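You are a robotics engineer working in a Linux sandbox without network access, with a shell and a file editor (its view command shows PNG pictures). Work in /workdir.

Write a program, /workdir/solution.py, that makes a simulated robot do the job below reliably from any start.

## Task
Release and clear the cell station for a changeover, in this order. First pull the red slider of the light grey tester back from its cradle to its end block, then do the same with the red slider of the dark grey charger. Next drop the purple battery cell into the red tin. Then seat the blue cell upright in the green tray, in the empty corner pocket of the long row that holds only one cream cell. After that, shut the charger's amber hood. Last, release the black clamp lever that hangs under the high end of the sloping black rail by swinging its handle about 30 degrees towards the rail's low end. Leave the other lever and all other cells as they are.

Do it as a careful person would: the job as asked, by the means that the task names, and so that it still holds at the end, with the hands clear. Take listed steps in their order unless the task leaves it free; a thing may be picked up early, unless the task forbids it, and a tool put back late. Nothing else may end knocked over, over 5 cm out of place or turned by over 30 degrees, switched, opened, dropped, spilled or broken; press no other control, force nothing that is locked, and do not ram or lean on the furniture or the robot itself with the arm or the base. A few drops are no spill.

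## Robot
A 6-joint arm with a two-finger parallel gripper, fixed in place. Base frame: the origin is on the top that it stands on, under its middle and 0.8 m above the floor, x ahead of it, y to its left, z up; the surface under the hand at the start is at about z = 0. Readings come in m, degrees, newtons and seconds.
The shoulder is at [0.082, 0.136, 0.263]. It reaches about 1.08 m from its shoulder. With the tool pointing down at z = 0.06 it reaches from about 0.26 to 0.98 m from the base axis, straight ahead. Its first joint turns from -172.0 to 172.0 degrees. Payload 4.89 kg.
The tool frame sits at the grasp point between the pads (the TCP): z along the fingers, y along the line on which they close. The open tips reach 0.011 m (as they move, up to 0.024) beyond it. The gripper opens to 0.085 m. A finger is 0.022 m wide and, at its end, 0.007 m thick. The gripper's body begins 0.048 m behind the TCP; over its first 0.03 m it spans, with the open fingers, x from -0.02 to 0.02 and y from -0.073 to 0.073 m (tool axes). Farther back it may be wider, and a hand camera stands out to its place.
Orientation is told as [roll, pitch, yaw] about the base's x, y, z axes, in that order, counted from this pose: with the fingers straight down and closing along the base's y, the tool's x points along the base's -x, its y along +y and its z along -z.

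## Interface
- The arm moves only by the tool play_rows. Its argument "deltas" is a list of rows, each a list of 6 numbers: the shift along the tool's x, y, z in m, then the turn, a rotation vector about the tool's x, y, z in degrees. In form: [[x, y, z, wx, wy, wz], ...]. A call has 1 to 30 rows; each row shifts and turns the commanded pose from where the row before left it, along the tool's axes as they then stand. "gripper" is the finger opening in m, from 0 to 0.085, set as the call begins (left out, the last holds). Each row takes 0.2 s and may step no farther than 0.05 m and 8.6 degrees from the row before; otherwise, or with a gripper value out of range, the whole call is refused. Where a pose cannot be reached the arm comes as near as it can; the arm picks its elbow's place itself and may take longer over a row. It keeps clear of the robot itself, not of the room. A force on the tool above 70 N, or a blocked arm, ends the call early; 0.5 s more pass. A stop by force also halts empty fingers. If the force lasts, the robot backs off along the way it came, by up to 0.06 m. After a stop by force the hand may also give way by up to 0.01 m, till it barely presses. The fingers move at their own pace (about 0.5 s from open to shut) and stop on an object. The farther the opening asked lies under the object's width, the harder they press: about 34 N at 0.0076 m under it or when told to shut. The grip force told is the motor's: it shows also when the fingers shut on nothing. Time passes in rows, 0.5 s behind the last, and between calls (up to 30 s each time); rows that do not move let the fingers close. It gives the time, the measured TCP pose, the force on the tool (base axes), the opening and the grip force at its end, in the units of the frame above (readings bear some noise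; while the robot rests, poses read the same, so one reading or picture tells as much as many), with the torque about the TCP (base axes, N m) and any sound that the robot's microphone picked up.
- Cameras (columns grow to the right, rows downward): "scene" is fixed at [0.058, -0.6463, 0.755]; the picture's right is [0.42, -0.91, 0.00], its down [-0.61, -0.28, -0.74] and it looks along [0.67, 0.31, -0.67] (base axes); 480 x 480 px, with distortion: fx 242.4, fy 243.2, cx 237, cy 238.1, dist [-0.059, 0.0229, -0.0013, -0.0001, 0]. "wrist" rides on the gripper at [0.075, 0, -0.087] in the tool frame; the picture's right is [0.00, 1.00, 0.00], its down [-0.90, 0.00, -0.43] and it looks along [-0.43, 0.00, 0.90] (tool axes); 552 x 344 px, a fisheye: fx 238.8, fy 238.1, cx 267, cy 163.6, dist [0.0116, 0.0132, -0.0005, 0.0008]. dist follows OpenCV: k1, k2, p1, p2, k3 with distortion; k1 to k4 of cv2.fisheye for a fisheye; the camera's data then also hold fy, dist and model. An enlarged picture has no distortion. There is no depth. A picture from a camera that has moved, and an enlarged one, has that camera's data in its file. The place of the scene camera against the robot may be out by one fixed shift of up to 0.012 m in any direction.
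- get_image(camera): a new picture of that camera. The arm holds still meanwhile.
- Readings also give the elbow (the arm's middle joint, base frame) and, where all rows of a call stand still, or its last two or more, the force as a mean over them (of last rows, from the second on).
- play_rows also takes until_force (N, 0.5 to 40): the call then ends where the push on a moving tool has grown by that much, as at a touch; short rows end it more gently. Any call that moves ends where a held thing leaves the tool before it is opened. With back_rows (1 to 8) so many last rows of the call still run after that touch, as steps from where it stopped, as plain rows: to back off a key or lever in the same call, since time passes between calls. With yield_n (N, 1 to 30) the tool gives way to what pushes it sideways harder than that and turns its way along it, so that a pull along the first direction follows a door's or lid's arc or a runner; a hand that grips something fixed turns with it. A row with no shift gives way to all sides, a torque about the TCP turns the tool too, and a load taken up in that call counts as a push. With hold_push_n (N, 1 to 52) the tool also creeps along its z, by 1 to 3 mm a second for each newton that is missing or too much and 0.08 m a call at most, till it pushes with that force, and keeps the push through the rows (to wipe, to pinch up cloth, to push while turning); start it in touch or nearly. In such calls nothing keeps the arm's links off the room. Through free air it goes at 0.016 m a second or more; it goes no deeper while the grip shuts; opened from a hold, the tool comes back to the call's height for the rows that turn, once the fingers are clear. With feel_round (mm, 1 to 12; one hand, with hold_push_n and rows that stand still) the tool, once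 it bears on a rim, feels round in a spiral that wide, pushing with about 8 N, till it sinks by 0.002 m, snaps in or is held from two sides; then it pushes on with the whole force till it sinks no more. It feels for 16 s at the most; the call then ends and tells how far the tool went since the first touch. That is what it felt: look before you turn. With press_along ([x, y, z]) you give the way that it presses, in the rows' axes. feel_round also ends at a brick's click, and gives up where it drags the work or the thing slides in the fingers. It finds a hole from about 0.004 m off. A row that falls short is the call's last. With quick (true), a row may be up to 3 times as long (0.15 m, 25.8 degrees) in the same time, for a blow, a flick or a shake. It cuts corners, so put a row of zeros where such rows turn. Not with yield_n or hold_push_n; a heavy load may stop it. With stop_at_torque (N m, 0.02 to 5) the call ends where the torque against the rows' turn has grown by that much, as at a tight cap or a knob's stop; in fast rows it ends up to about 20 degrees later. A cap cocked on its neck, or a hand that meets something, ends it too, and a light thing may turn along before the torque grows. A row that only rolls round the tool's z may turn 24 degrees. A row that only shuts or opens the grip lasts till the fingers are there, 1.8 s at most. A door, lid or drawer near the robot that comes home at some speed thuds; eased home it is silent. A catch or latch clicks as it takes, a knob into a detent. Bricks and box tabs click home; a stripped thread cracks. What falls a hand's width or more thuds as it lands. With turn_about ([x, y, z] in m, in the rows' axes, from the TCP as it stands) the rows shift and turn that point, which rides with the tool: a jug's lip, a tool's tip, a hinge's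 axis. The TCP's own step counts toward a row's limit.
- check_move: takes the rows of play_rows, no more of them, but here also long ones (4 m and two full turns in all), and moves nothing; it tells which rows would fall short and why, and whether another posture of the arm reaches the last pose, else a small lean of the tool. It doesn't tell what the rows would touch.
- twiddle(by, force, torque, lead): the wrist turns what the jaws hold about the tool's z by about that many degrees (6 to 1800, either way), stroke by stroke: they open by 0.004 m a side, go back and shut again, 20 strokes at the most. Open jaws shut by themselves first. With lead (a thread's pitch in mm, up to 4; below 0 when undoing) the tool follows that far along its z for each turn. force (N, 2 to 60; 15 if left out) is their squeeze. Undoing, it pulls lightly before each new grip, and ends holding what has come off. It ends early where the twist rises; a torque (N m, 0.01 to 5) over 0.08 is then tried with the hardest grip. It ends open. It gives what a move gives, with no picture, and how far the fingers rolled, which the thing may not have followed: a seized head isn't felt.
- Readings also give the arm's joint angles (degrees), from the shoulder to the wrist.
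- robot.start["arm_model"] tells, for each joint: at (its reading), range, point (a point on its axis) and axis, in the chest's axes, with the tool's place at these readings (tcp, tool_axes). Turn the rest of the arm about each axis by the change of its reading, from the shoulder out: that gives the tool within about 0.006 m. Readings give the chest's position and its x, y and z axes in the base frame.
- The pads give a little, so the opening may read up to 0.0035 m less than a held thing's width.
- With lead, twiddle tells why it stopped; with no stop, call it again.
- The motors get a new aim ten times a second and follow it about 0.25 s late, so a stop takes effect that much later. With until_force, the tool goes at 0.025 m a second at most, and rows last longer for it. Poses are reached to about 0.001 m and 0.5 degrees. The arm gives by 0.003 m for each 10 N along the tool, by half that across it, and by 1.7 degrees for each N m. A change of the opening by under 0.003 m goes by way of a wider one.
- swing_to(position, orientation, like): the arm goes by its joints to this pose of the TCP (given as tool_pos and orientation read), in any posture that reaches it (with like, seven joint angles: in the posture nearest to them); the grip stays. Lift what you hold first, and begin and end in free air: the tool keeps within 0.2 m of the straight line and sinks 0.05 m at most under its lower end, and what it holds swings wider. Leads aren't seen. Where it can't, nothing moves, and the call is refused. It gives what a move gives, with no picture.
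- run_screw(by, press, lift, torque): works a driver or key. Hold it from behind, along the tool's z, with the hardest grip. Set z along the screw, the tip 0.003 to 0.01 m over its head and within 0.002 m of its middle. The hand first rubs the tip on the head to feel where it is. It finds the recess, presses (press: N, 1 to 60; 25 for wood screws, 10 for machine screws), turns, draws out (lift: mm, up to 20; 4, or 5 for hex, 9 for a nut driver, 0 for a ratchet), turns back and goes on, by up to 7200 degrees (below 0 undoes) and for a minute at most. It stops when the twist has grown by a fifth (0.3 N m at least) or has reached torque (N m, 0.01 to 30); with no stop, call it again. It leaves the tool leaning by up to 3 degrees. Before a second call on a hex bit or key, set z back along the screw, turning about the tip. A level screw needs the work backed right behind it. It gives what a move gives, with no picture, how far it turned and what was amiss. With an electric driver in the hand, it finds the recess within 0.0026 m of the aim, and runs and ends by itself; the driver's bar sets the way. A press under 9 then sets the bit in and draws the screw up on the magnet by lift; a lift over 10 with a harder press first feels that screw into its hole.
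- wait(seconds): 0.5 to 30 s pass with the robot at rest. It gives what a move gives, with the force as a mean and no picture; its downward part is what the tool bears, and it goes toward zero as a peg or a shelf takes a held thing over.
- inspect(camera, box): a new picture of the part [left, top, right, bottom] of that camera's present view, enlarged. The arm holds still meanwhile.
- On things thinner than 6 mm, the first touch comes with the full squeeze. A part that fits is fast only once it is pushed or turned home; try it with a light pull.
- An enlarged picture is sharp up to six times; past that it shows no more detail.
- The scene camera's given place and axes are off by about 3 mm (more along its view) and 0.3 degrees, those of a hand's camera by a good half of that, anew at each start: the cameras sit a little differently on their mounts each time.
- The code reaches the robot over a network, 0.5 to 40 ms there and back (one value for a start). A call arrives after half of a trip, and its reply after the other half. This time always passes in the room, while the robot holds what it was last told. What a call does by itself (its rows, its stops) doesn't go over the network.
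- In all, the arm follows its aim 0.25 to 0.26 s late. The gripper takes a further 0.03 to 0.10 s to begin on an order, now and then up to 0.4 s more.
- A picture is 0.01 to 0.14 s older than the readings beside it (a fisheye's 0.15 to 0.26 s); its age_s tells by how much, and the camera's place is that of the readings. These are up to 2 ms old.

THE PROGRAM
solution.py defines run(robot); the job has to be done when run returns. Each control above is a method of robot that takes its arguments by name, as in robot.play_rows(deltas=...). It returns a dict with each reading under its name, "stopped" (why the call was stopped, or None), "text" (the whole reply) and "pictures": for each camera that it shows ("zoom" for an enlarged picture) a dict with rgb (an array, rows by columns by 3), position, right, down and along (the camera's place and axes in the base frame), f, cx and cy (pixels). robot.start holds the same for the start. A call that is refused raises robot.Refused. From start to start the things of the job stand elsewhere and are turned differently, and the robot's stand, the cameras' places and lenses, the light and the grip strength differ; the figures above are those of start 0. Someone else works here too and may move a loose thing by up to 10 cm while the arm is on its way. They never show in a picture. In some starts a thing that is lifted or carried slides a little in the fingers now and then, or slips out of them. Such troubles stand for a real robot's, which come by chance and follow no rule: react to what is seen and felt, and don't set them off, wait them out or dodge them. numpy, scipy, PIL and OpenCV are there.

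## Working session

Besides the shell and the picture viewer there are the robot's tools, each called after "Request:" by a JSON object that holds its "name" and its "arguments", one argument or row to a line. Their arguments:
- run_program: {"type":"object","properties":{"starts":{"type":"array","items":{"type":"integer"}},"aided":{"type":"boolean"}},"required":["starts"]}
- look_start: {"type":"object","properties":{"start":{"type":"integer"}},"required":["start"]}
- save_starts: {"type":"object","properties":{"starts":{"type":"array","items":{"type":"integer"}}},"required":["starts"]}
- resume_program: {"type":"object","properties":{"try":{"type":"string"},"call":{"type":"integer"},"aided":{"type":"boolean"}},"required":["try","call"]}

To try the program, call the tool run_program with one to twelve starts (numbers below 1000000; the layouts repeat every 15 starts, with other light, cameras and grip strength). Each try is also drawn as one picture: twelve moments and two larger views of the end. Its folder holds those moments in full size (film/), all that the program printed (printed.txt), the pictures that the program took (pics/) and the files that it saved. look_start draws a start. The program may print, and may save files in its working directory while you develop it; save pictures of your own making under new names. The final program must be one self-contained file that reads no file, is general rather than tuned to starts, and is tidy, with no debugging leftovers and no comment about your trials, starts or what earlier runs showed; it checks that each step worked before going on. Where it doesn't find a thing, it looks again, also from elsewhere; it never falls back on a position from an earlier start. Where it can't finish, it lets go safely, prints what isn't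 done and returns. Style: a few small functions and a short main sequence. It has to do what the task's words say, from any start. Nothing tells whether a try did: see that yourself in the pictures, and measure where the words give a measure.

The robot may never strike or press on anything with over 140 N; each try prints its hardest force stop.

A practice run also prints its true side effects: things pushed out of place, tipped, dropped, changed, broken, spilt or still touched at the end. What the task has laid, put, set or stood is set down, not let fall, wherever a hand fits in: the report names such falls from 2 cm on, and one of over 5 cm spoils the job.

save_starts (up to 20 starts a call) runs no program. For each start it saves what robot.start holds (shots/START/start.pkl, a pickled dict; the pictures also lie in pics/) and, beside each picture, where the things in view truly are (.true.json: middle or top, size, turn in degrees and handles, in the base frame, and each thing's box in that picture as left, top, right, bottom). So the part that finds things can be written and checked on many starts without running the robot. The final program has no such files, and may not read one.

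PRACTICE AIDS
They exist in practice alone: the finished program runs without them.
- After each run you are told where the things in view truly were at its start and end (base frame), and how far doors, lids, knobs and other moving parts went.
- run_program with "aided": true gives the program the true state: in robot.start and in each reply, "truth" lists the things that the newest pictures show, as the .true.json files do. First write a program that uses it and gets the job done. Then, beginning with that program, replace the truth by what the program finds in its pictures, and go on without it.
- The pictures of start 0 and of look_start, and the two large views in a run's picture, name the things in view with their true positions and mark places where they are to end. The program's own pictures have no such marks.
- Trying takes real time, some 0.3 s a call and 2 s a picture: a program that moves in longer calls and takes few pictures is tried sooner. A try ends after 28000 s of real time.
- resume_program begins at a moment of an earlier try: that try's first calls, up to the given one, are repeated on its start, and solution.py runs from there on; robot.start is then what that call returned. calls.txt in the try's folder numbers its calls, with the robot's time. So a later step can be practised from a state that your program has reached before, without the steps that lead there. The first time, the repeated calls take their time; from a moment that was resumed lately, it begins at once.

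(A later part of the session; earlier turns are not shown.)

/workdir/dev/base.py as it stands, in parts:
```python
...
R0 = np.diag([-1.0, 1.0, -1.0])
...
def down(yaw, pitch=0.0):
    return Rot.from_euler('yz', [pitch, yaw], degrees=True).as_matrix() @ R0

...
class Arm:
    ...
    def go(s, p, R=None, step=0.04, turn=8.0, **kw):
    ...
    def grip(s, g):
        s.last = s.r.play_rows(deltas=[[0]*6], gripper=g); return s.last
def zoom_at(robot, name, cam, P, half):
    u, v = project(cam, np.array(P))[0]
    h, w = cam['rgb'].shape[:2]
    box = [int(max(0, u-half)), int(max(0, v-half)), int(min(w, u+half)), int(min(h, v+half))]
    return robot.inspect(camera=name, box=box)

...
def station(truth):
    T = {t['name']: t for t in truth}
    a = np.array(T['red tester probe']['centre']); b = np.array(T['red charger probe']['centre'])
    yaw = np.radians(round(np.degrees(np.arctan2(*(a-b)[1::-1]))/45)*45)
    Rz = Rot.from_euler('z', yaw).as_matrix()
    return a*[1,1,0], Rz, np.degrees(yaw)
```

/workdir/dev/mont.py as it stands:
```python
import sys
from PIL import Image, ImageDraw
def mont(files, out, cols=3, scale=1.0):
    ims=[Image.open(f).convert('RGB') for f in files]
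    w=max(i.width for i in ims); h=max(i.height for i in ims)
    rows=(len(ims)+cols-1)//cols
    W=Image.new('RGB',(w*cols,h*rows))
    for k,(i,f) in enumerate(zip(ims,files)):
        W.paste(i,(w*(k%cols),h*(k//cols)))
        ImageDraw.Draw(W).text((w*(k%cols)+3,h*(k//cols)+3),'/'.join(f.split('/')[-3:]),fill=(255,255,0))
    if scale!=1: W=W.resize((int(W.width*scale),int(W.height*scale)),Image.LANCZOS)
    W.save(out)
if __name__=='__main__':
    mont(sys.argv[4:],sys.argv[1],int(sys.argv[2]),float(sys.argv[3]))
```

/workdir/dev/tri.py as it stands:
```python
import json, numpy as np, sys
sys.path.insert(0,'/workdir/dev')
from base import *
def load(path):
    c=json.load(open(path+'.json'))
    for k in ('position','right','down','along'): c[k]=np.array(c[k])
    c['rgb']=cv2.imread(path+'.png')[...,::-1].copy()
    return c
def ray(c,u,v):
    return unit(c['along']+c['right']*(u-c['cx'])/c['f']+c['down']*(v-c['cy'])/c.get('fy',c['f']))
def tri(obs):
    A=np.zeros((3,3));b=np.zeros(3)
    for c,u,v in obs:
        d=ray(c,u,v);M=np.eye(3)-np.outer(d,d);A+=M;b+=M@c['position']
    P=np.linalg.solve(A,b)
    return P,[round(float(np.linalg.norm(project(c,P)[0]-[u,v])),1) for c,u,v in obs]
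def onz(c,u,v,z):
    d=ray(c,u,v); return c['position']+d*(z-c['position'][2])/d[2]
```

Request:
{"name": "run_program", "arguments": {
  "starts": [14],
  "aided": true
}}

```text
start 14: the program ran to its end; ended at 40 s after 56 calls; force stops 0; side effects: none; picture: runs/004_start14/film.png
truly, at the start (base frame, m): red tester probe middle [0.607, -0.328, 0.056], slid to 0.013 (shut 0.0, open 0.013); red charger probe middle [0.316, -0.332, 0.056], slid to 0.013 (shut 0.0, open 0.013); purple returned cell middle [0.559, -0.397, 0.035], turned 117.0 degrees; red reject tin middle [0.416, 0.08, 0.048], turned -68.0 degrees; blue returned cell middle [0.45, -0.384, 0.035], turned 0.0 degrees; green finished tray pocket one top [0.721, -0.266, 0.003], turned 0.0 degrees; amber charger hood middle [0.277, -0.268, 0.093], turned to 80.0 degrees (shut 0.0, open 80.0); left black clamp lever middle [0.914, -0.05, 0.209], turned to -0.0 degrees (shut 0.0, open 32.0); labelled cell middle [0.721, -0.152, 0.038], turned 63.0 degrees; labelled cell middle [0.759, -0.152, 0.038], turned -46.0 degrees; green test button middle [0.628, -0.247, 0.045], slid to -0.0 (shut 0.0, open 0.003); labelled cell middle [0.759, -0.19, 0.038], turned -71.0 degrees; green finished tray middle [0.74, -0.209, 0.013], turned 0.0 degrees; black charge dial middle [0.378, -0.253, 0.049], turned to 0.0 degrees (shut 0.0, open 90.0); new cell middle [0.833, -0.207, 0.038], turned -141.0 degrees
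truly, at the end (base frame, m): red tester probe middle [0.62, -0.328, 0.056], slid to -0.0 (shut 0.0, open 0.013); red charger probe middle [0.329, -0.332, 0.056], slid to 0.0 (shut 0.0, open 0.013); purple returned cell middle [0.559, -0.397, 0.035], turned 117.0 degrees; red reject tin middle [0.416, 0.08, 0.048], turned -68.0 degrees; blue returned cell middle [0.45, -0.384, 0.035], turned 0.0 degrees; green finished tray pocket one top [0.721, -0.266, 0.003], turned 0.0 degrees; amber charger hood middle [0.277, -0.268, 0.093], turned to 80.0 degrees (shut 0.0, open 80.0); left black clamp lever middle [0.914, -0.05, 0.209], turned to -0.0 degrees (shut 0.0, open 32.0); black charge dial middle [0.378, -0.253, 0.049], turned to 0.0 degrees (shut 0.0, open 90.0); orange charge button middle [0.398, -0.33, 0.045], slid to -0.0 (shut 0.0, open 0.003)
truly, parts that move: red tester probe slides from 0 (shut) to 13 (open) mm: 13 at the start, -0 to 13 on the way, -0 at the end; red charger probe slides from 0 (shut) to 13 (open) mm: 13 at the start, -0 to 13 on the way, 0 at the end; amber charger hood turns from 0 (shut) to 80 (open) degrees: 80 at the start, 80 to 80 on the way, 80 at the end; left black clamp lever turns from 0 (shut) to 32 (open) degrees: -0 at the start, -0 to -0 on the way, -0 at the end; green test button slides from 0 (shut) to 3 (open) mm: -0 at the start, -0 to -0 on the way, -0 at the end; black charge dial turns from 0 (shut) to 90 (open) degrees: 0 at the start, 0 to 0 on the way, 0 at the end; orange charge button slides from 0 (shut) to 3 (open) mm: -0 at the start, -0 to -0 on the way, -0 at the end; tester contact pin slides from 0 (shut) to 4 (open) mm: -0 at the start, -0 to -0 on the way, -0 at the end
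rce': 21.4, 'joint angles': [-72.1, 18.4, 0.0, 125.4, 129.1, 85.5, -162.7], 'stopped': None} [] [('red tester p', -0.0), ('red charger ', 0.0008), ('amber charge', 80.0), ('left black c', -0.0)]
pull6 {'clock': 29.6, 'tool_pos': [0.3301, -0.3347, 0.0914], 'wrist_force': [-4.0, 0.0, 1.3], 'torque': [0.12, 0.03, -0.08], 'finger_gap': 0.0161, 'finger_force': 20.9, 'joint angles': [-71.9, 18.4, 0.0, 125.3, 129.1, 85.5, -162.6], 'stopped': None} [] [('red tester p', -0.0), ('red charger ', -0.0), ('amber charge', 80.0), ('left black c', -0.0)]
pull7 {'clock': 30.3, 'tool_pos': [0.3302, -0.3347, 0.0913], 'wrist_force': [-12.6, 5.3, 2.3], 'torque': [0.04, 0.12, -0.06], 'finger_gap': 0.0161, 'finger_force': 21.9, 'joint angles': [-71.8, 18.5, 0.0, 125.1, 128.9, 85.7, -162.4], 'stopped': None} [] [('red tester p', -0.0), ('red charger ', -0.0), ('amber charge', 80.0), ('left black c', -0.0)]
pull8 {'clock': 31.0, 'tool_pos': [0.3304, -0.3347, 0.0913], 'wrist_force': [-16.8, 5.6, 5.5], 'torque': [0.1, 0.17, 0.04], 'finger_gap': 0.0161, 'finger_force': 21.7, 'joint angles': [-71.7, 18.6, 0.0, 125.0, 128.8, 85.9, -162.2], 'stopped': None} [] [('red tester p', -0.0), ('red charger ', -0.0), ('amber charge', 80.0), ('left black c', -0.0)]
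[('red tester p', -0.0), ('red charger ', -0.0), ('amber charge', 80.0), ('left black c', -0.0), ('orange charg', -0.0), ('black charge', 0.0), ('charger cont', -0.0), ('green test b', -0.0)]
open {'clock': 32.4, 'tool_pos': [0.3302, -0.3347, 0.0913], 'wrist_force': [0.7, 0.0, 0.0], 'torque': [0.03, -0.02, -0.01], 'finger_gap': 0.0352, 'finger_force': 0.1, 'joint angles': [-71.7, 18.6, 0.0, 125.0, 128.8, 85.9, -162.2], 'stopped': None} [] [('red tester p', -0.0), ('red charger ', 0.0), ('amber charge', 80.0), ('left black c', -0.0)]
[('red tester p', -0.0), ('red charger ', 0.0), ('amber charge', 80.0), ('left black c', -0.0), ('orange charg', -0.0), ('charger cont', -0.0), ('black charge', 0.0), ('green test b', -0.0)]
[('red tester p', -0.0), ('red charger ', 0.0), ('amber charge', 80.0), ('left black c', -0.0), ('orange charg', -0.0), ('black charge', 0.0), ('green test b', -0.0)]
[('red tester p', -0.0), ('red charger ', 0.0), ('amber charge', 80.0), ('left black c', -0.0), ('charger cont', -0.0), ('black charge', 0.0), ('orange charg', -0.0), ('green test b', -0.0)]
[('red tester p', -0.0), ('red charger ', 0.0), ('amber charge', 80.0), ('left black c', -0.0), ('charger cont', -0.0), ('black charge', 0.0), ('orange charg', -0.0)]
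```

```bash
cd /workdir; sed -E "s/'joint angles': \[[^]]*\], //; s/\('amber.*//" runs/004_start14/printed.txt | cut -c1-260 | head -30; P=runs/004_start14/pics; python3 dev/mont.py /tmp/a.png 4 0.8 $P/*_zoom.png
```

```text
[('red tester p', 0.013), ('red charger ', 0.013), 
down {'clock': 7.3, 'tool_pos': [0.6098, -0.3314, 0.0909], 'wrist_force': [-0.3, 0.5, -0.8], 'torque': [0.0, -0.02, 0.05], 'finger_gap': 0.0355, 'finger_force': 0.1, 'stopped': None} [] [('red tester p', 0.013), ('red charger ', 0.013), 
grip {'clock': 8.4, 'tool_pos': [0.6099, -0.3315, 0.091], 'wrist_force': [0.6, -0.1, 0.2], 'torque': [-0.08, -0.14, 0.0], 'finger_gap': 0.0162, 'finger_force': 21.5, 'stopped': None} [] [('red tester p', 0.011), ('red charger ', 0.013), 
pull0 {'clock': 9.2, 'tool_pos': [0.6101, -0.3315, 0.091], 'wrist_force': [-2.4, 0.7, 0.4], 'torque': [0.13, 0.06, -0.01], 'finger_gap': 0.0162, 'finger_force': 21.1, 'stopped': None} [] [('red tester p', 0.0109), ('red charger ', 0.013), 
pull1 {'clock': 9.9, 'tool_pos': [0.6107, -0.3316, 0.0909], 'wrist_force': [-3.4, 0.9, 3.0], 'torque': [0.06, 0.05, -0.03], 'finger_gap': 0.0162, 'finger_force': 20.7, 'stopped': None} [] [('red tester p', 0.0104), ('red charger ', 0.013), 
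pull2 {'clock': 10.6, 'tool_pos': [0.6144, -0.3315, 0.0911], 'wrist_force': [-3.0, 1.8, 3.5], 'torque': [0.0, 0.05, -0.05], 'finger_gap': 0.0162, 'finger_force': 20.9, 'stopped': None} [] [('red tester p', 0.0068), ('red charger ', 0.013), 
pull3 {'clock': 11.3, 'tool_pos': [0.617, -0.3315, 0.091], 'wrist_force': [-3.5, 1.2, 1.3], 'torque': [0.13, 0.07, -0.06], 'finger_gap': 0.0162, 'finger_force': 21.2, 'stopped': None} [] [('red tester p', 0.0041), ('red charger ', 0.013), 
pull4 {'clock': 12.0, 'tool_pos': [0.6178, -0.3313, 0.091], 'wrist_force': [-2.3, 1.9, 0.4], 'torque': [-0.02, -0.08, -0.03], 'finger_gap': 0.0162, 'finger_force': 21.0, 'stopped': None} [] [('red tester p', 0.0032), ('red charger ', 0.013), 
pull5 {'clock': 12.7, 'tool_pos': [0.6194, -0.3313, 0.0908], 'wrist_force': [-1.3, 0.3, 0.7], 'torque': [-0.04, -0.1, 0.03], 'finger_gap': 0.0162, 'finger_force': 21.6, 'stopped': None} [] [('red tester p', 0.0015), ('red charger ', 0.013), 
pull6 {'clock': 13.4, 'tool_pos': [0.6211, -0.3314, 0.0909], 'wrist_force': [-2.7, -0.6, 0.6], 'torque': [-0.04, -0.13, 0.01], 'finger_gap': 0.0162, 'finger_force': 21.4, 'stopped': None} [] [('red tester p', -0.0), ('red charger ', 0.013), 
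pull7 {'clock': 14.2, 'tool_pos': [0.6212, -0.3314, 0.0909], 'wrist_force': [-9.5, 1.6, 0.4], 'torque': [0.05, -0.01, 0.04], 'finger_gap': 0.0162, 'finger_force': 21.4, 'stopped': None} [] [('red tester p', -0.0), ('red charger ', 0.013), 
pull8 {'clock': 14.9, 'tool_pos': [0.6213, -0.3315, 0.0908], 'wrist_force': [-13.2, 3.9, 3.8], 'torque': [0.02, 0.11, 0.03], 'finger_gap': 0.0162, 'finger_force': 21.9, 'stopped': None} [] [('red tester p', -0.0), ('red charger ', 0.013), 
[('red tester p', -0.0), ('red charger ', 0.013), 
open {'clock': 16.2, 'tool_pos': [0.6212, -0.3315, 0.0908], 'wrist_force': [0.6, -0.1, 0.8], 'torque': [0.02, -0.01, 0.01], 'finger_gap': 0.0351, 'finger_force': 0.0, 'stopped': None} [] [('red tester p', -0.0), ('red charger ', 0.013), 
[('red tester p', -0.0), ('red charger ', 0.013), 
[('red tester p', -0.0), ('red charger ', 0.013), 
down {'clock': 23.7, 'tool_pos': [0.3179, -0.3346, 0.0914], 'wrist_force': [0.7, 0.2, -0.3], 'torque': [-0.03, 0.0, -0.04], 'finger_gap': 0.0351, 'finger_force': 0.1, 'stopped': None} [] [('red tester p', -0.0), ('red charger ', 0.013), 
grip {'clock': 24.6, 'tool_pos': [0.318, -0.3346, 0.0915], 'wrist_force': [0.1, -0.9, 0.7], 'torque': [-0.1, -0.14, 0.08], 'finger_gap': 0.0161, 'finger_force': 21.7, 'stopped': None} [] [('red tester p', -0.0), ('red charger ', 0.012), 
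pull0 {'clock': 25.3, 'tool_pos': [0.3189, -0.3348, 0.0914], 'wrist_force': [-2.6, 2.3, 1.0], 'torque': [-0.06, -0.05, 0.04], 'finger_gap': 0.0161, 'finger_force': 21.3, 'stopped': None} [] [('red tester p', -0.0), ('red charger ', 0.011), 
pull1 {'clock': 26.0, 'tool_pos': [0.321, -0.3345, 0.0914], 'wrist_force': [-2.8, 5.2, 2.5], 'torque': [0.1, 0.1, -0.04], 'finger_gap': 0.0161, 'finger_force': 21.1, 'stopped': None} [] [('red tester p', -0.0), ('red charger ', 0.0092), 
pull2 {'clock': 26.7, 'tool_pos': [0.3231, -0.3347, 0.0916], 'wrist_force': [-3.5, 2.0, 1.5], 'torque': [0.07, -0.01, 0.01], 'finger_gap': 0.0161, 'finger_force': 21.2, 'stopped': None} [] [('red tester p', -0.0), ('red charger ', 0.007), 
pull3 {'clock': 27.4, 'tool_pos': [0.3255, -0.3347, 0.0915], 'wrist_force': [-2.3, 4.1, 1.1], 'torque': [0.06, 0.0, -0.01], 'finger_gap': 0.0161, 'finger_force': 21.8, 'stopped': None} [] [('red tester p', -0.0), ('red charger ', 0.0047), 
pull4 {'clock': 28.2, 'tool_pos': [0.3273, -0.3347, 0.0912], 'wrist_force': [-3.0, 2.7, 5.9], 'torque': [0.03, 0.07, 0.07], 'finger_gap': 0.0161, 'finger_force': 21.2, 'stopped': None} [] [('red tester p', -0.0), ('red charger ', 0.0027), 
pull5 {'clock': 28.9, 'tool_pos': [0.3294, -0.3347, 0.0916], 'wrist_force': [-2.9, 2.7, 4.8], 'torque': [0.11, 0.09, -0.03], 'finger_gap': 0.0161, 'finger_force': 21.4, 'stopped': None} [] [('red tester p', -0.0), ('red charger ', 0.0008), 
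pull6 {'clock': 29.6, 'tool_pos': [0.3301, -0.3347, 0.0914], 'wrist_force': [-4.0, 0.0, 1.3], 'torque': [0.12, 0.03, -0.08], 'finger_gap': 0.0161, 'finger_force': 20.9, 'stopped': None} [] [('red tester p', -0.0), ('red charger ', -0.0), 
pull7 {'clock': 30.3, 'tool_pos': [0.3302, -0.3347, 0.0913], 'wrist_force': [-12.6, 5.3, 2.3], 'torque': [0.04, 0.12, -0.06], 'finger_gap': 0.0161, 'finger_force': 21.9, 'stopped': None} [] [('red tester p', -0.0), ('red charger ', -0.0), 
pull8 {'clock': 31.0, 'tool_pos': [0.3304, -0.3347, 0.0913], 'wrist_force': [-16.8, 5.6, 5.5], 'torque': [0.1, 0.17, 0.04], 'finger_gap': 0.0161, 'finger_force': 21.7, 'stopped': None} [] [('red tester p', -0.0), ('red charger ', -0.0), 
[('red tester p', -0.0), ('red charger ', -0.0), 
open {'clock': 32.4, 'tool_pos': [0.3302, -0.3347, 0.0913], 'wrist_force': [0.7, 0.0, 0.0], 'torque': [0.03, -0.02, -0.01], 'finger_gap': 0.0352, 'finger_force': 0.1, 'stopped': None} [] [('red tester p', -0.0), ('red charger ', 0.0), 
[('red tester p', -0.0), ('red charger ', 0.0), 
```

View /tmp/a.png

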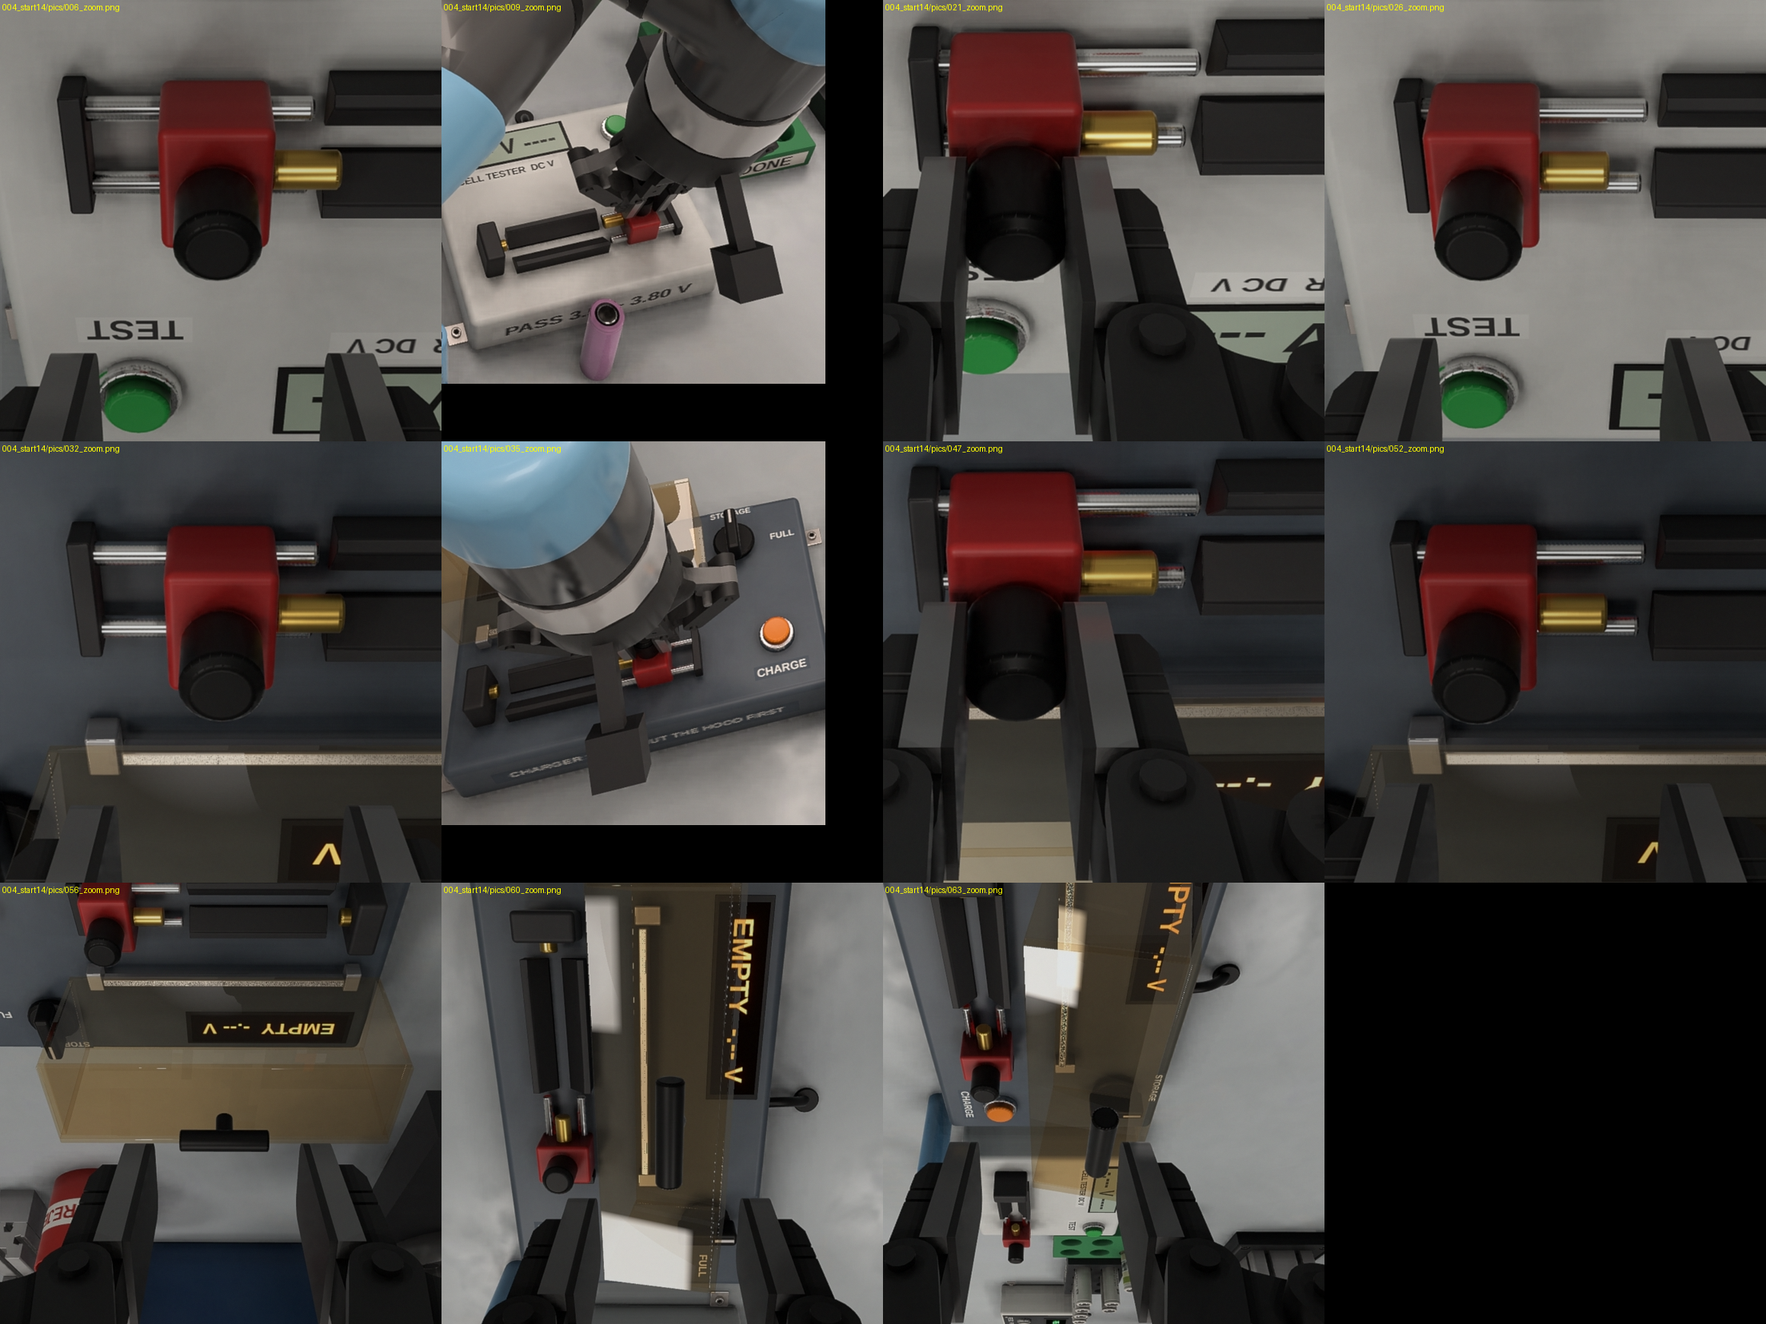

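```bash
cd /workdir/dev; cat > t.py <<'EOF'
from tri import *
P='/workdir/runs/004_start14/pics/%03d_zoom'
C={k:load(P%k) for k in (6,26,32,52,56,60,63)}
o=np.array([0.607,-0.328,0])
pts={
'bar +x':[(56,226,321),(60,284,380),(63,270,360)],
'bar -x':[(56,335,321),(60,285,245),(63,276,296)],
'knobtop':[(56,129,84),(60,146,372),(63,128,263),(52,188,315)],
'hinge +x':[(56,118,122),(60,261,372),(63,227,232),(52,128,385)],
}
for n,l in pts.items():
    X,e=tri([(C[k],u,v) for k,u,v in l]); print(n,np.round(X-o,4),e)
EOF
python3 t.py
cat > e4.py <<'EOF'
def show(r,tag=''):
    print(tag, *[r.get(k) for k in ('tool_pos','wrist_force','torque','finger_gap','finger_force','stopped')], [l for l in r['text'].split('\n') if not l.startswith(('clock','tool_pos','orien','wrist_f','torque','finger_','joint','elbow','chest'))], [(t['name'][:5],t['now']) for t in r.get('truth',[]) if 'now' in t and t['name'][0] in 'al'])
def run(robot):
    o,Rz,yaw = station(robot.start['truth'])
    T={t['name']:t for t in robot.start['truth']}
    S = lambda p: o + Rz@np.array(p,float)
    a = Arm(robot)
    def snap(t,half=60):
        r=robot.get_image(camera='wrist'); cam=r['pictures']['wrist']
        zoom_at(robot,'wrist',cam,t,half)
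    scam=robot.start['pictures']['scene']
    a.go(S([0.0,0.0,0.3]),down(yaw))
    # purple
    c=np.array(T['purple returned cell']['centre']); tin=np.array(T['red reject tin']['centre'])
    a.go([c[0]+0.06,c[1],0.15],gripper=0.05); snap(c)
    a.go([c[0],c[1],0.13])
    show(a.go([c[0],c[1],0.064],step=0.02,until_force=5),'down'); show(a.grip(0.0),'grip')
    snap(c+[0,0,0.01],70)
    show(a.go([c[0],c[1],0.19]),'up'); snap(a.p+[0,0,-0.03],70)
    show(a.go([tin[0],tin[1],0.19]),'over'); snap(tin,130)
    show(a.go([tin[0],tin[1],0.10]),'in'); 
    show(a.go([tin[0],tin[1],0.06],step=0.01,until_force=4),'in'); zoom_at(robot,'scene',scam,tin+[0,0,0.05],45)
    show(a.grip(0.035),'open'); a.go([tin[0],tin[1],0.19]); snap(tin,130)
    # blue
    c=np.array(T['blue returned cell']['centre']); k=np.array(T['green finished tray pocket one']['top'])
    a.go([c[0]+0.06,c[1],0.19],gripper=0.05)
    a.go([c[0]+0.06,c[1],0.15]); snap(c)
    a.go([c[0],c[1],0.13])
    show(a.go([c[0],c[1],0.064],step=0.02,until_force=5),'down'); show(a.grip(0.0),'grip')
    show(a.go([c[0],c[1],0.17]),'up')
    show(a.go([k[0]+0.05,k[1],0.17]),'over'); snap(k+[0.02,0.05,0.02],130)
    show(a.go([k[0],k[1],0.10]),'over'); snap(k+[0,0,0.02],50)
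    show(a.go([k[0],k[1],0.06],step=0.005,until_force=5),'in'); snap(k+[0,0,0.02],50)
    show(a.grip(0.04),'open'); a.go([k[0],k[1],0.17]); snap(k+[0,0,0.04],50)
    # hood
    piv=np.array([-0.330,0.040,0.045])
    def bar(ang):
        t=np.radians(ang+16.6); return piv+0.0956*np.array([0,-np.cos(t),np.sin(t)])
    def hr(ang,tilt):
        R=Rz@Rot.from_euler('x',tilt,degrees=True).as_matrix()@R0
        return S(bar(ang))-0.015*R[:,2],R
    a.go(S([0,0,0.22]))
    p,R=hr(80,0)
    a.go(p+[0,0,0.06],R,gripper=0.035); show(a.go(p,R,step=0.01,until_force=5),'hood'); show(a.grip(0.006),'grip'); snap(S(bar(80)),70)
    for ang in range(72,-5,-8):
        ang=max(ang,0)
        show(a.go(*hr(ang,(80-ang)*0.7)),'h%d'%ang)
    snap(S(bar(0)),70); zoom_at(robot,'scene',scam,S(bar(0)),55)
    show(a.grip(0.025),'open'); show(a.go(a.p-0.06*a.R[:,2]),'back')
    a.go(S([-0.3,-0.05,0.25]),down(yaw)); snap(S(bar(0)),100)
    # lever
    R=down(yaw+40,-55)
    a.go(S([0.1,0.05,0.25]),down(yaw+20,-30),gripper=0.0)
    tip=np.array([0.285,0.272,0.172]); z=R[:,2]
    a.go(S(tip)-0.10*z,R); snap(S([0.306,0.27,0.19]),100)
    show(a.go(S(tip)-0.022*z,R,step=0.01,until_force=5),'lever'); snap(S([0.306,0.27,0.19]),100)
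    for i in range(18):
        r=a.go(a.p+Rz@[0.004,0,0.001]); show(r,'l%d'%i)
        if np.linalg.norm(r['wrist_force'])>18: break
    snap(S([0.306,0.27,0.19]),100); zoom_at(robot,'scene',scam,S([0.306,0.27,0.19]),45)
    show(a.go(a.p-0.01*Rz[:,0]),'back'); show(a.go(a.p-0.10*z),'back'); snap(S([0.306,0.27,0.19]),100)
EOF
cat base.py e4.py > ../solution.py
```

```text
bar +x [-0.3104  0.0518  0.1401] [5.0, 3.9, 2.4]
bar -x [-0.3506  0.0511  0.1398] [2.8, 4.1, 3.3]
knobtop [-0.2778 -0.0035  0.0768] [4.2, 1.8, 2.5, 2.7]
hinge +x [-0.2613  0.0413  0.0463] [0.8, 3.5, 2.6, 10.8]
```

Request:
{"name": "run_program", "arguments": {
  "starts": [14],
  "aided": true
}}

```text
start 14: the program ran to its end; ended at 75 s after 92 calls; force stops 0; side effects: none; picture: runs/005_start14/film.png
truly, at the start (base frame, m): red tester probe middle [0.607, -0.328, 0.056], slid to 0.013 (shut 0.0, open 0.013); red charger probe middle [0.316, -0.332, 0.056], slid to 0.013 (shut 0.0, open 0.013); purple returned cell middle [0.559, -0.397, 0.035], turned 117.0 degrees; red reject tin middle [0.416, 0.08, 0.048], turned -68.0 degrees; blue returned cell middle [0.45, -0.384, 0.035], turned 0.0 degrees; green finished tray pocket one top [0.721, -0.266, 0.003], turned 0.0 degrees; amber charger hood middle [0.277, -0.268, 0.093], turned to 80.0 degrees (shut 0.0, open 80.0); left black clamp lever middle [0.914, -0.05, 0.209], turned to -0.0 degrees (shut 0.0, open 32.0); labelled cell middle [0.721, -0.152, 0.038], turned 63.0 degrees; labelled cell middle [0.759, -0.152, 0.038], turned -46.0 degrees; green test button middle [0.628, -0.247, 0.045], slid to -0.0 (shut 0.0, open 0.003); labelled cell middle [0.759, -0.19, 0.038], turned -71.0 degrees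; green finished tray middle [0.74, -0.209, 0.013], turned 0.0 degrees; black charge dial middle [0.378, -0.253, 0.049], turned to 0.0 degrees (shut 0.0, open 90.0); new cell middle [0.833, -0.207, 0.038], turned -141.0 degrees
truly, at the end (base frame, m): red tester probe middle [0.607, -0.328, 0.056], slid to 0.013 (shut 0.0, open 0.013); red charger probe middle [0.316, -0.332, 0.056], slid to 0.013 (shut 0.0, open 0.013); purple returned cell middle [0.414, 0.081, 0.039], turned 116.0 degrees; red reject tin middle [0.416, 0.08, 0.048], turned -68.0 degrees; blue returned cell middle [0.722, -0.268, 0.038], turned 0.0 degrees; green finished tray pocket one top [0.722, -0.266, 0.003], turned 0.0 degrees; amber charger hood middle [0.277, -0.331, 0.075], turned to 2.9 degrees (shut 0.0, open 80.0); left black clamp lever middle [0.925, -0.05, 0.213], turned to 32.0 degrees (shut 0.0, open 32.0); new cell middle [0.833, -0.207, 0.038], turned -141.0 degrees; new cell middle [0.871, -0.207, 0.038], turned 136.0 degrees; labelled cell middle [0.759, -0.152, 0.038], turned -46.0 degrees; labelled cell middle [0.759, -0.19, 0.038], turned -71.0 degrees; new cell middle [0.833, -0.245, 0.038], turned -20.0 degrees; new cell middle [0.871, -0.245, 0.038], turned -176.0 degrees; labelled cell middle [0.721, -0.152, 0.038], turned 63.0 degrees; new cell middle [0.909, -0.245, 0.038], turned -9.0 degrees
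truly, parts that move: red tester probe slides from 0 (shut) to 13 (open) mm: 13 at the start, 13 to 13 on the way, 13 at the end; red charger probe slides from 0 (shut) to 13 (open) mm: 13 at the start, 13 to 13 on the way, 13 at the end; amber charger hood turns from 0 (shut) to 80 (open) degrees: 80 at the start, 0 to 80 on the way, 2.9 at the end; left black clamp lever turns from 0 (shut) to 32 (open) degrees: -0 at the start, -0 to 32 on the way, 32 at the end; green test button slides from 0 (shut) to 3 (open) mm: -0 at the start, -0 to -0 on the way, -0 at the end; black charge dial turns from 0 (shut) to 90 (open) degrees: 0 at the start, 0 to 0 on the way, 0 at the end; orange charge button slides from 0 (shut) to 3 (open) mm: -0 at the start, -0 to -0 on the way, -0 at the end; tester contact pin slides from 0 (shut) to 4 (open) mm: -0 at the start, -0 to -0 on the way, -0 at the end
, 5.8] [0.49, -0.03, 0.01] 0.0121 23.1 None [] [('amber', 32.3), ('left ', -0.0)]
h24 [0.2768, -0.3696, 0.1209] [-1.0, 0.4, 4.9] [0.4, 0.01, 0.07] 0.0128 23.8 None [] [('amber', 24.6), ('left ', -0.0)]
h16 [0.2767, -0.3795, 0.1091] [0.6, -3.4, 8.2] [0.43, 0.08, 0.01] 0.0127 25.3 None [] [('amber', 16.1), ('left ', -0.0)]
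h8 [0.2765, -0.3873, 0.0968] [-0.2, -3.0, 6.5] [0.49, -0.02, 0.08] 0.0127 26.1 None [] [('amber', 8.3), ('left ', -0.0)]
h0 [0.2769, -0.3935, 0.0828] [-1.0, -4.5, 6.5] [0.42, 0.11, -0.02] 0.013 26.3 None ['heard: thud'] [('amber', 0.0), ('left ', -0.0)]
open [0.2768, -0.3938, 0.0829] [0.2, 0.9, 0.4] [0.0, 0.0, -0.04] 0.0245 0.1 None ['mean force: [-0.17, -0.42, 0.08]'] [('amber', 2.9), ('left ', -0.0)]
back [0.276, -0.4422, 0.1167] [0.4, -0.5, 0.3] [0.01, 0.0, -0.01] 0.0245 0.0 None [] [('amber', 2.9), ('left ', -0.0)]
lever [0.8768, -0.0654, 0.1834] [-0.7, -0.8, 0.5] [0.0, -0.01, -0.01] 0.0 25.9 None [] [('amber', 2.9), ('left ', -0.0)]
l0 [0.8805, -0.0652, 0.1838] [-0.5, -0.4, 0.0] [0.0, -0.03, 0.0] 0.0 25.4 None [] [('amber', 2.9), ('left ', -0.0)]
l1 [0.886, -0.0655, 0.1851] [-0.6, 0.1, -0.5] [0.01, 0.0, 0.02] 0.0 26.4 None [] [('amber', 2.9), ('left ', -0.0)]
l2 [0.8886, -0.0661, 0.1853] [-5.0, -0.4, 0.6] [0.04, 0.02, 0.01] 0.0 26.0 None [] [('amber', 2.9), ('left ', 1.2)]
l3 [0.8913, -0.0661, 0.1855] [-4.5, -0.2, -2.5] [-0.02, 0.04, 0.03] 0.0 26.0 None [] [('amber', 2.9), ('left ', 4.3)]
l4 [0.8968, -0.0661, 0.1867] [-4.3, -0.8, -2.9] [-0.03, 0.13, 0.05] 0.0 26.2 None [] [('amber', 2.9), ('left ', 11.0)]
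l5 [0.9007, -0.0661, 0.1879] [-4.4, 0.2, -4.7] [-0.09, 0.13, 0.06] 0.0 25.6 None [] [('amber', 2.9), ('left ', 16.1)]
l6 [0.9052, -0.0662, 0.1888] [-4.4, -0.6, -3.7] [-0.05, 0.07, 0.05] 0.0 26.3 None [] [('amber', 2.9), ('left ', 21.5)]
l7 [0.9094, -0.0662, 0.1904] [-4.2, 0.2, -2.7] [-0.07, 0.1, 0.04] 0.0 25.7 None [] [('amber', 2.9), ('left ', 26.9)]
l8 [0.9124, -0.0663, 0.1917] [-4.5, 0.7, -1.3] [-0.04, 0.04, 0.1] 0.0 25.8 None [] [('amber', 2.9), ('left ', 30.8)]
l9 [0.914, -0.0666, 0.1917] [-14.4, 1.1, -3.4] [-0.01, 0.11, 0.18] 0.0 26.2 None [] [('amber', 2.9), ('left ', 32.0)]
l10 [0.9152, -0.0667, 0.191] [-27.1, 2.1, -6.0] [-0.09, 0.22, 0.33] 0.0 25.6 None [] [('amber', 2.9), ('left ', 32.0)]
back [0.9115, -0.0672, 0.1936] [-0.8, 0.3, -3.2] [-0.08, 0.07, 0.04] 0.0 25.4 None [] [('amber', 2.9), ('left ', 32.0)]
back [0.8479, -0.1221, 0.2516] [-0.9, 0.3, 0.1] [0.06, -0.03, 0.01] 0.0 26.0 None [] [('amber', 2.9), ('left ', 32.0)]
```

```bash
cd /workdir; head -26 runs/005_start14/printed.txt | cut -c1-200; P=runs/005_start14/pics; python3 dev/mont.py /tmp/a.png 5 0.65 $P/*_zoom.png
```

```text
down [0.5604, -0.3959, 0.0634] [0.0, -0.5, 1.1] [-0.03, -0.01, 0.01] 0.0501 0.0 None [] [('amber', 80.0), ('left ', -0.0)]
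grip [0.5604, -0.3959, 0.0635] [-0.6, 0.8, 0.3] [0.03, 0.03, 0.01] 0.0212 31.3 None ['mean force: [-0.15, 0.05, 0.39]'] [('amber', 80.0), ('left ', -0.0)]
up [0.5585, -0.3975, 0.1883] [-0.7, -0.4, -1.3] [-0.03, 0.0, 0.05] 0.0212 32.5 None [] [('amber', 80.0), ('left ', -0.0)]
over [0.4167, 0.0806, 0.194] [-0.1, -0.6, -0.8] [-0.01, 0.0, 0.02] 0.0212 31.9 None [] [('amber', 80.0), ('left ', -0.0)]
in [0.4174, 0.0804, 0.1009] [0.3, -0.2, 0.2] [0.02, -0.02, 0.02] 0.0212 32.1 None [] [('amber', 80.0), ('left ', -0.0)]
STOP stopped in row 5: the force on the tool changed by as much as was asked; the commanded pose now lies on the row's line, as far along as the tool got
in [0.4158, 0.0809, 0.0674] [0.8, -0.8, 0.6] [-0.04, 0.02, 0.01] 0.0212 31.3 stopped in row 5: the force on the tool changed by as much as was asked; the commanded pose now lies on the row's line, as 
open [0.4157, 0.0809, 0.0674] [-0.5, -0.5, 0.1] [0.02, 0.0, -0.02] 0.0347 0.1 None ['mean force: [0.01, -0.22, 0.16]'] [('amber', 80.0), ('left ', -0.0)]
down [0.4486, -0.3854, 0.0634] [0.5, 0.8, 0.0] [-0.02, 0.01, 0.02] 0.0501 0.1 None [] [('amber', 80.0), ('left ', -0.0)]
grip [0.4486, -0.3853, 0.0636] [0.2, 1.0, -0.7] [0.0, -0.03, 0.05] 0.0209 31.9 None ['mean force: [0.28, 0.0, 0.48]'] [('amber', 80.0), ('left ', -0.0)]
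up [0.4509, -0.383, 0.1706] [0.3, 0.6, 0.6] [0.0, 0.0, 0.01] 0.0209 32.0 None [] [('amber', 80.0), ('left ', -0.0)]
over [0.7718, -0.2678, 0.1681] [0.7, 0.2, -1.0] [-0.03, -0.01, -0.04] 0.0209 31.3 None [] [('amber', 80.0), ('left ', -0.0)]
over [0.7206, -0.2656, 0.1032] [0.4, 0.5, -1.5] [-0.02, -0.02, 0.01] 0.0209 32.0 None [] [('amber', 80.0), ('left ', -0.0)]
STOP stopped in row 9: the force on the tool changed by as much as was asked; the commanded pose now lies on the row's line, as far along as the tool got
in [0.7211, -0.2677, 0.0668] [-0.6, -0.2, 0.5] [0.03, 0.02, 0.0] 0.0209 31.6 stopped in row 9: the force on the tool changed by as much as was asked; the commanded pose now lies on the row's line, as 
open [0.7211, -0.2677, 0.0667] [-0.4, 0.0, 0.0] [0.02, 0.0, 0.01] 0.0401 0.1 None ['mean force: [-0.43, -0.21, 0.03]'] [('amber', 80.0), ('left ', -0.0)]
hood [0.2766, -0.2765, 0.1541] [-0.4, -0.2, 0.7] [-0.04, 0.03, 0.01] 0.0349 0.1 None [] [('amber', 80.0), ('left ', -0.0)]
grip [0.2765, -0.277, 0.1546] [-1.0, -3.8, -0.8] [-0.01, 0.0, -0.04] 0.0105 18.6 None ['mean force: [-0.07, -1.68, 0.03]'] [('amber', 80.0), ('left ', -0.0)]
h72 [0.2767, -0.2892, 0.155] [-3.2, 2.5, 1.9] [0.22, 0.07, 0.05] 0.0105 18.6 None [] [('amber', 73.6), ('left ', -0.0)]
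h64 [0.2767, -0.3033, 0.1543] [5.8, 3.5, 0.6] [0.34, -0.01, -0.03] 0.0107 19.5 None [] [('amber', 66.0), ('left ', -0.0)]
h56 [0.2766, -0.3189, 0.1512] [-1.5, 3.5, 0.9] [0.27, -0.1, -0.01] 0.0111 21.0 None [] [('amber', 57.2), ('left ', -0.0)]
h48 [0.2768, -0.333, 0.1465] [-0.3, 0.2, 5.2] [0.29, -0.14, -0.03] 0.0113 21.3 None [] [('amber', 49.1), ('left ', -0.0)]
h40 [0.2767, -0.3466, 0.1397] [5.8, 2.1, 3.7] [0.41, -0.11, -0.02] 0.0113 22.6 None [] [('amber', 40.8), ('left ', -0.0)]
h32 [0.2766, -0.3593, 0.1305] [0.4, 1.7, 5.8] [0.49, -0.03, 0.01] 0.0121 23.1 None [] [('amber', 32.3), ('left ', -0.0)]
h24 [0.2768, -0.3696, 0.1209] [-1.0, 0.4, 4.9] [0.4, 0.01, 0.07] 0.0128 23.8 None [] [('amber', 24.6), ('left ', -0.0)]
h16 [0.2767, -0.3795, 0.1091] [0.6, -3.4, 8.2] [0.43, 0.08, 0.01] 0.0127 25.3 None [] [('amber', 16.1), ('left ', -0.0)]
```

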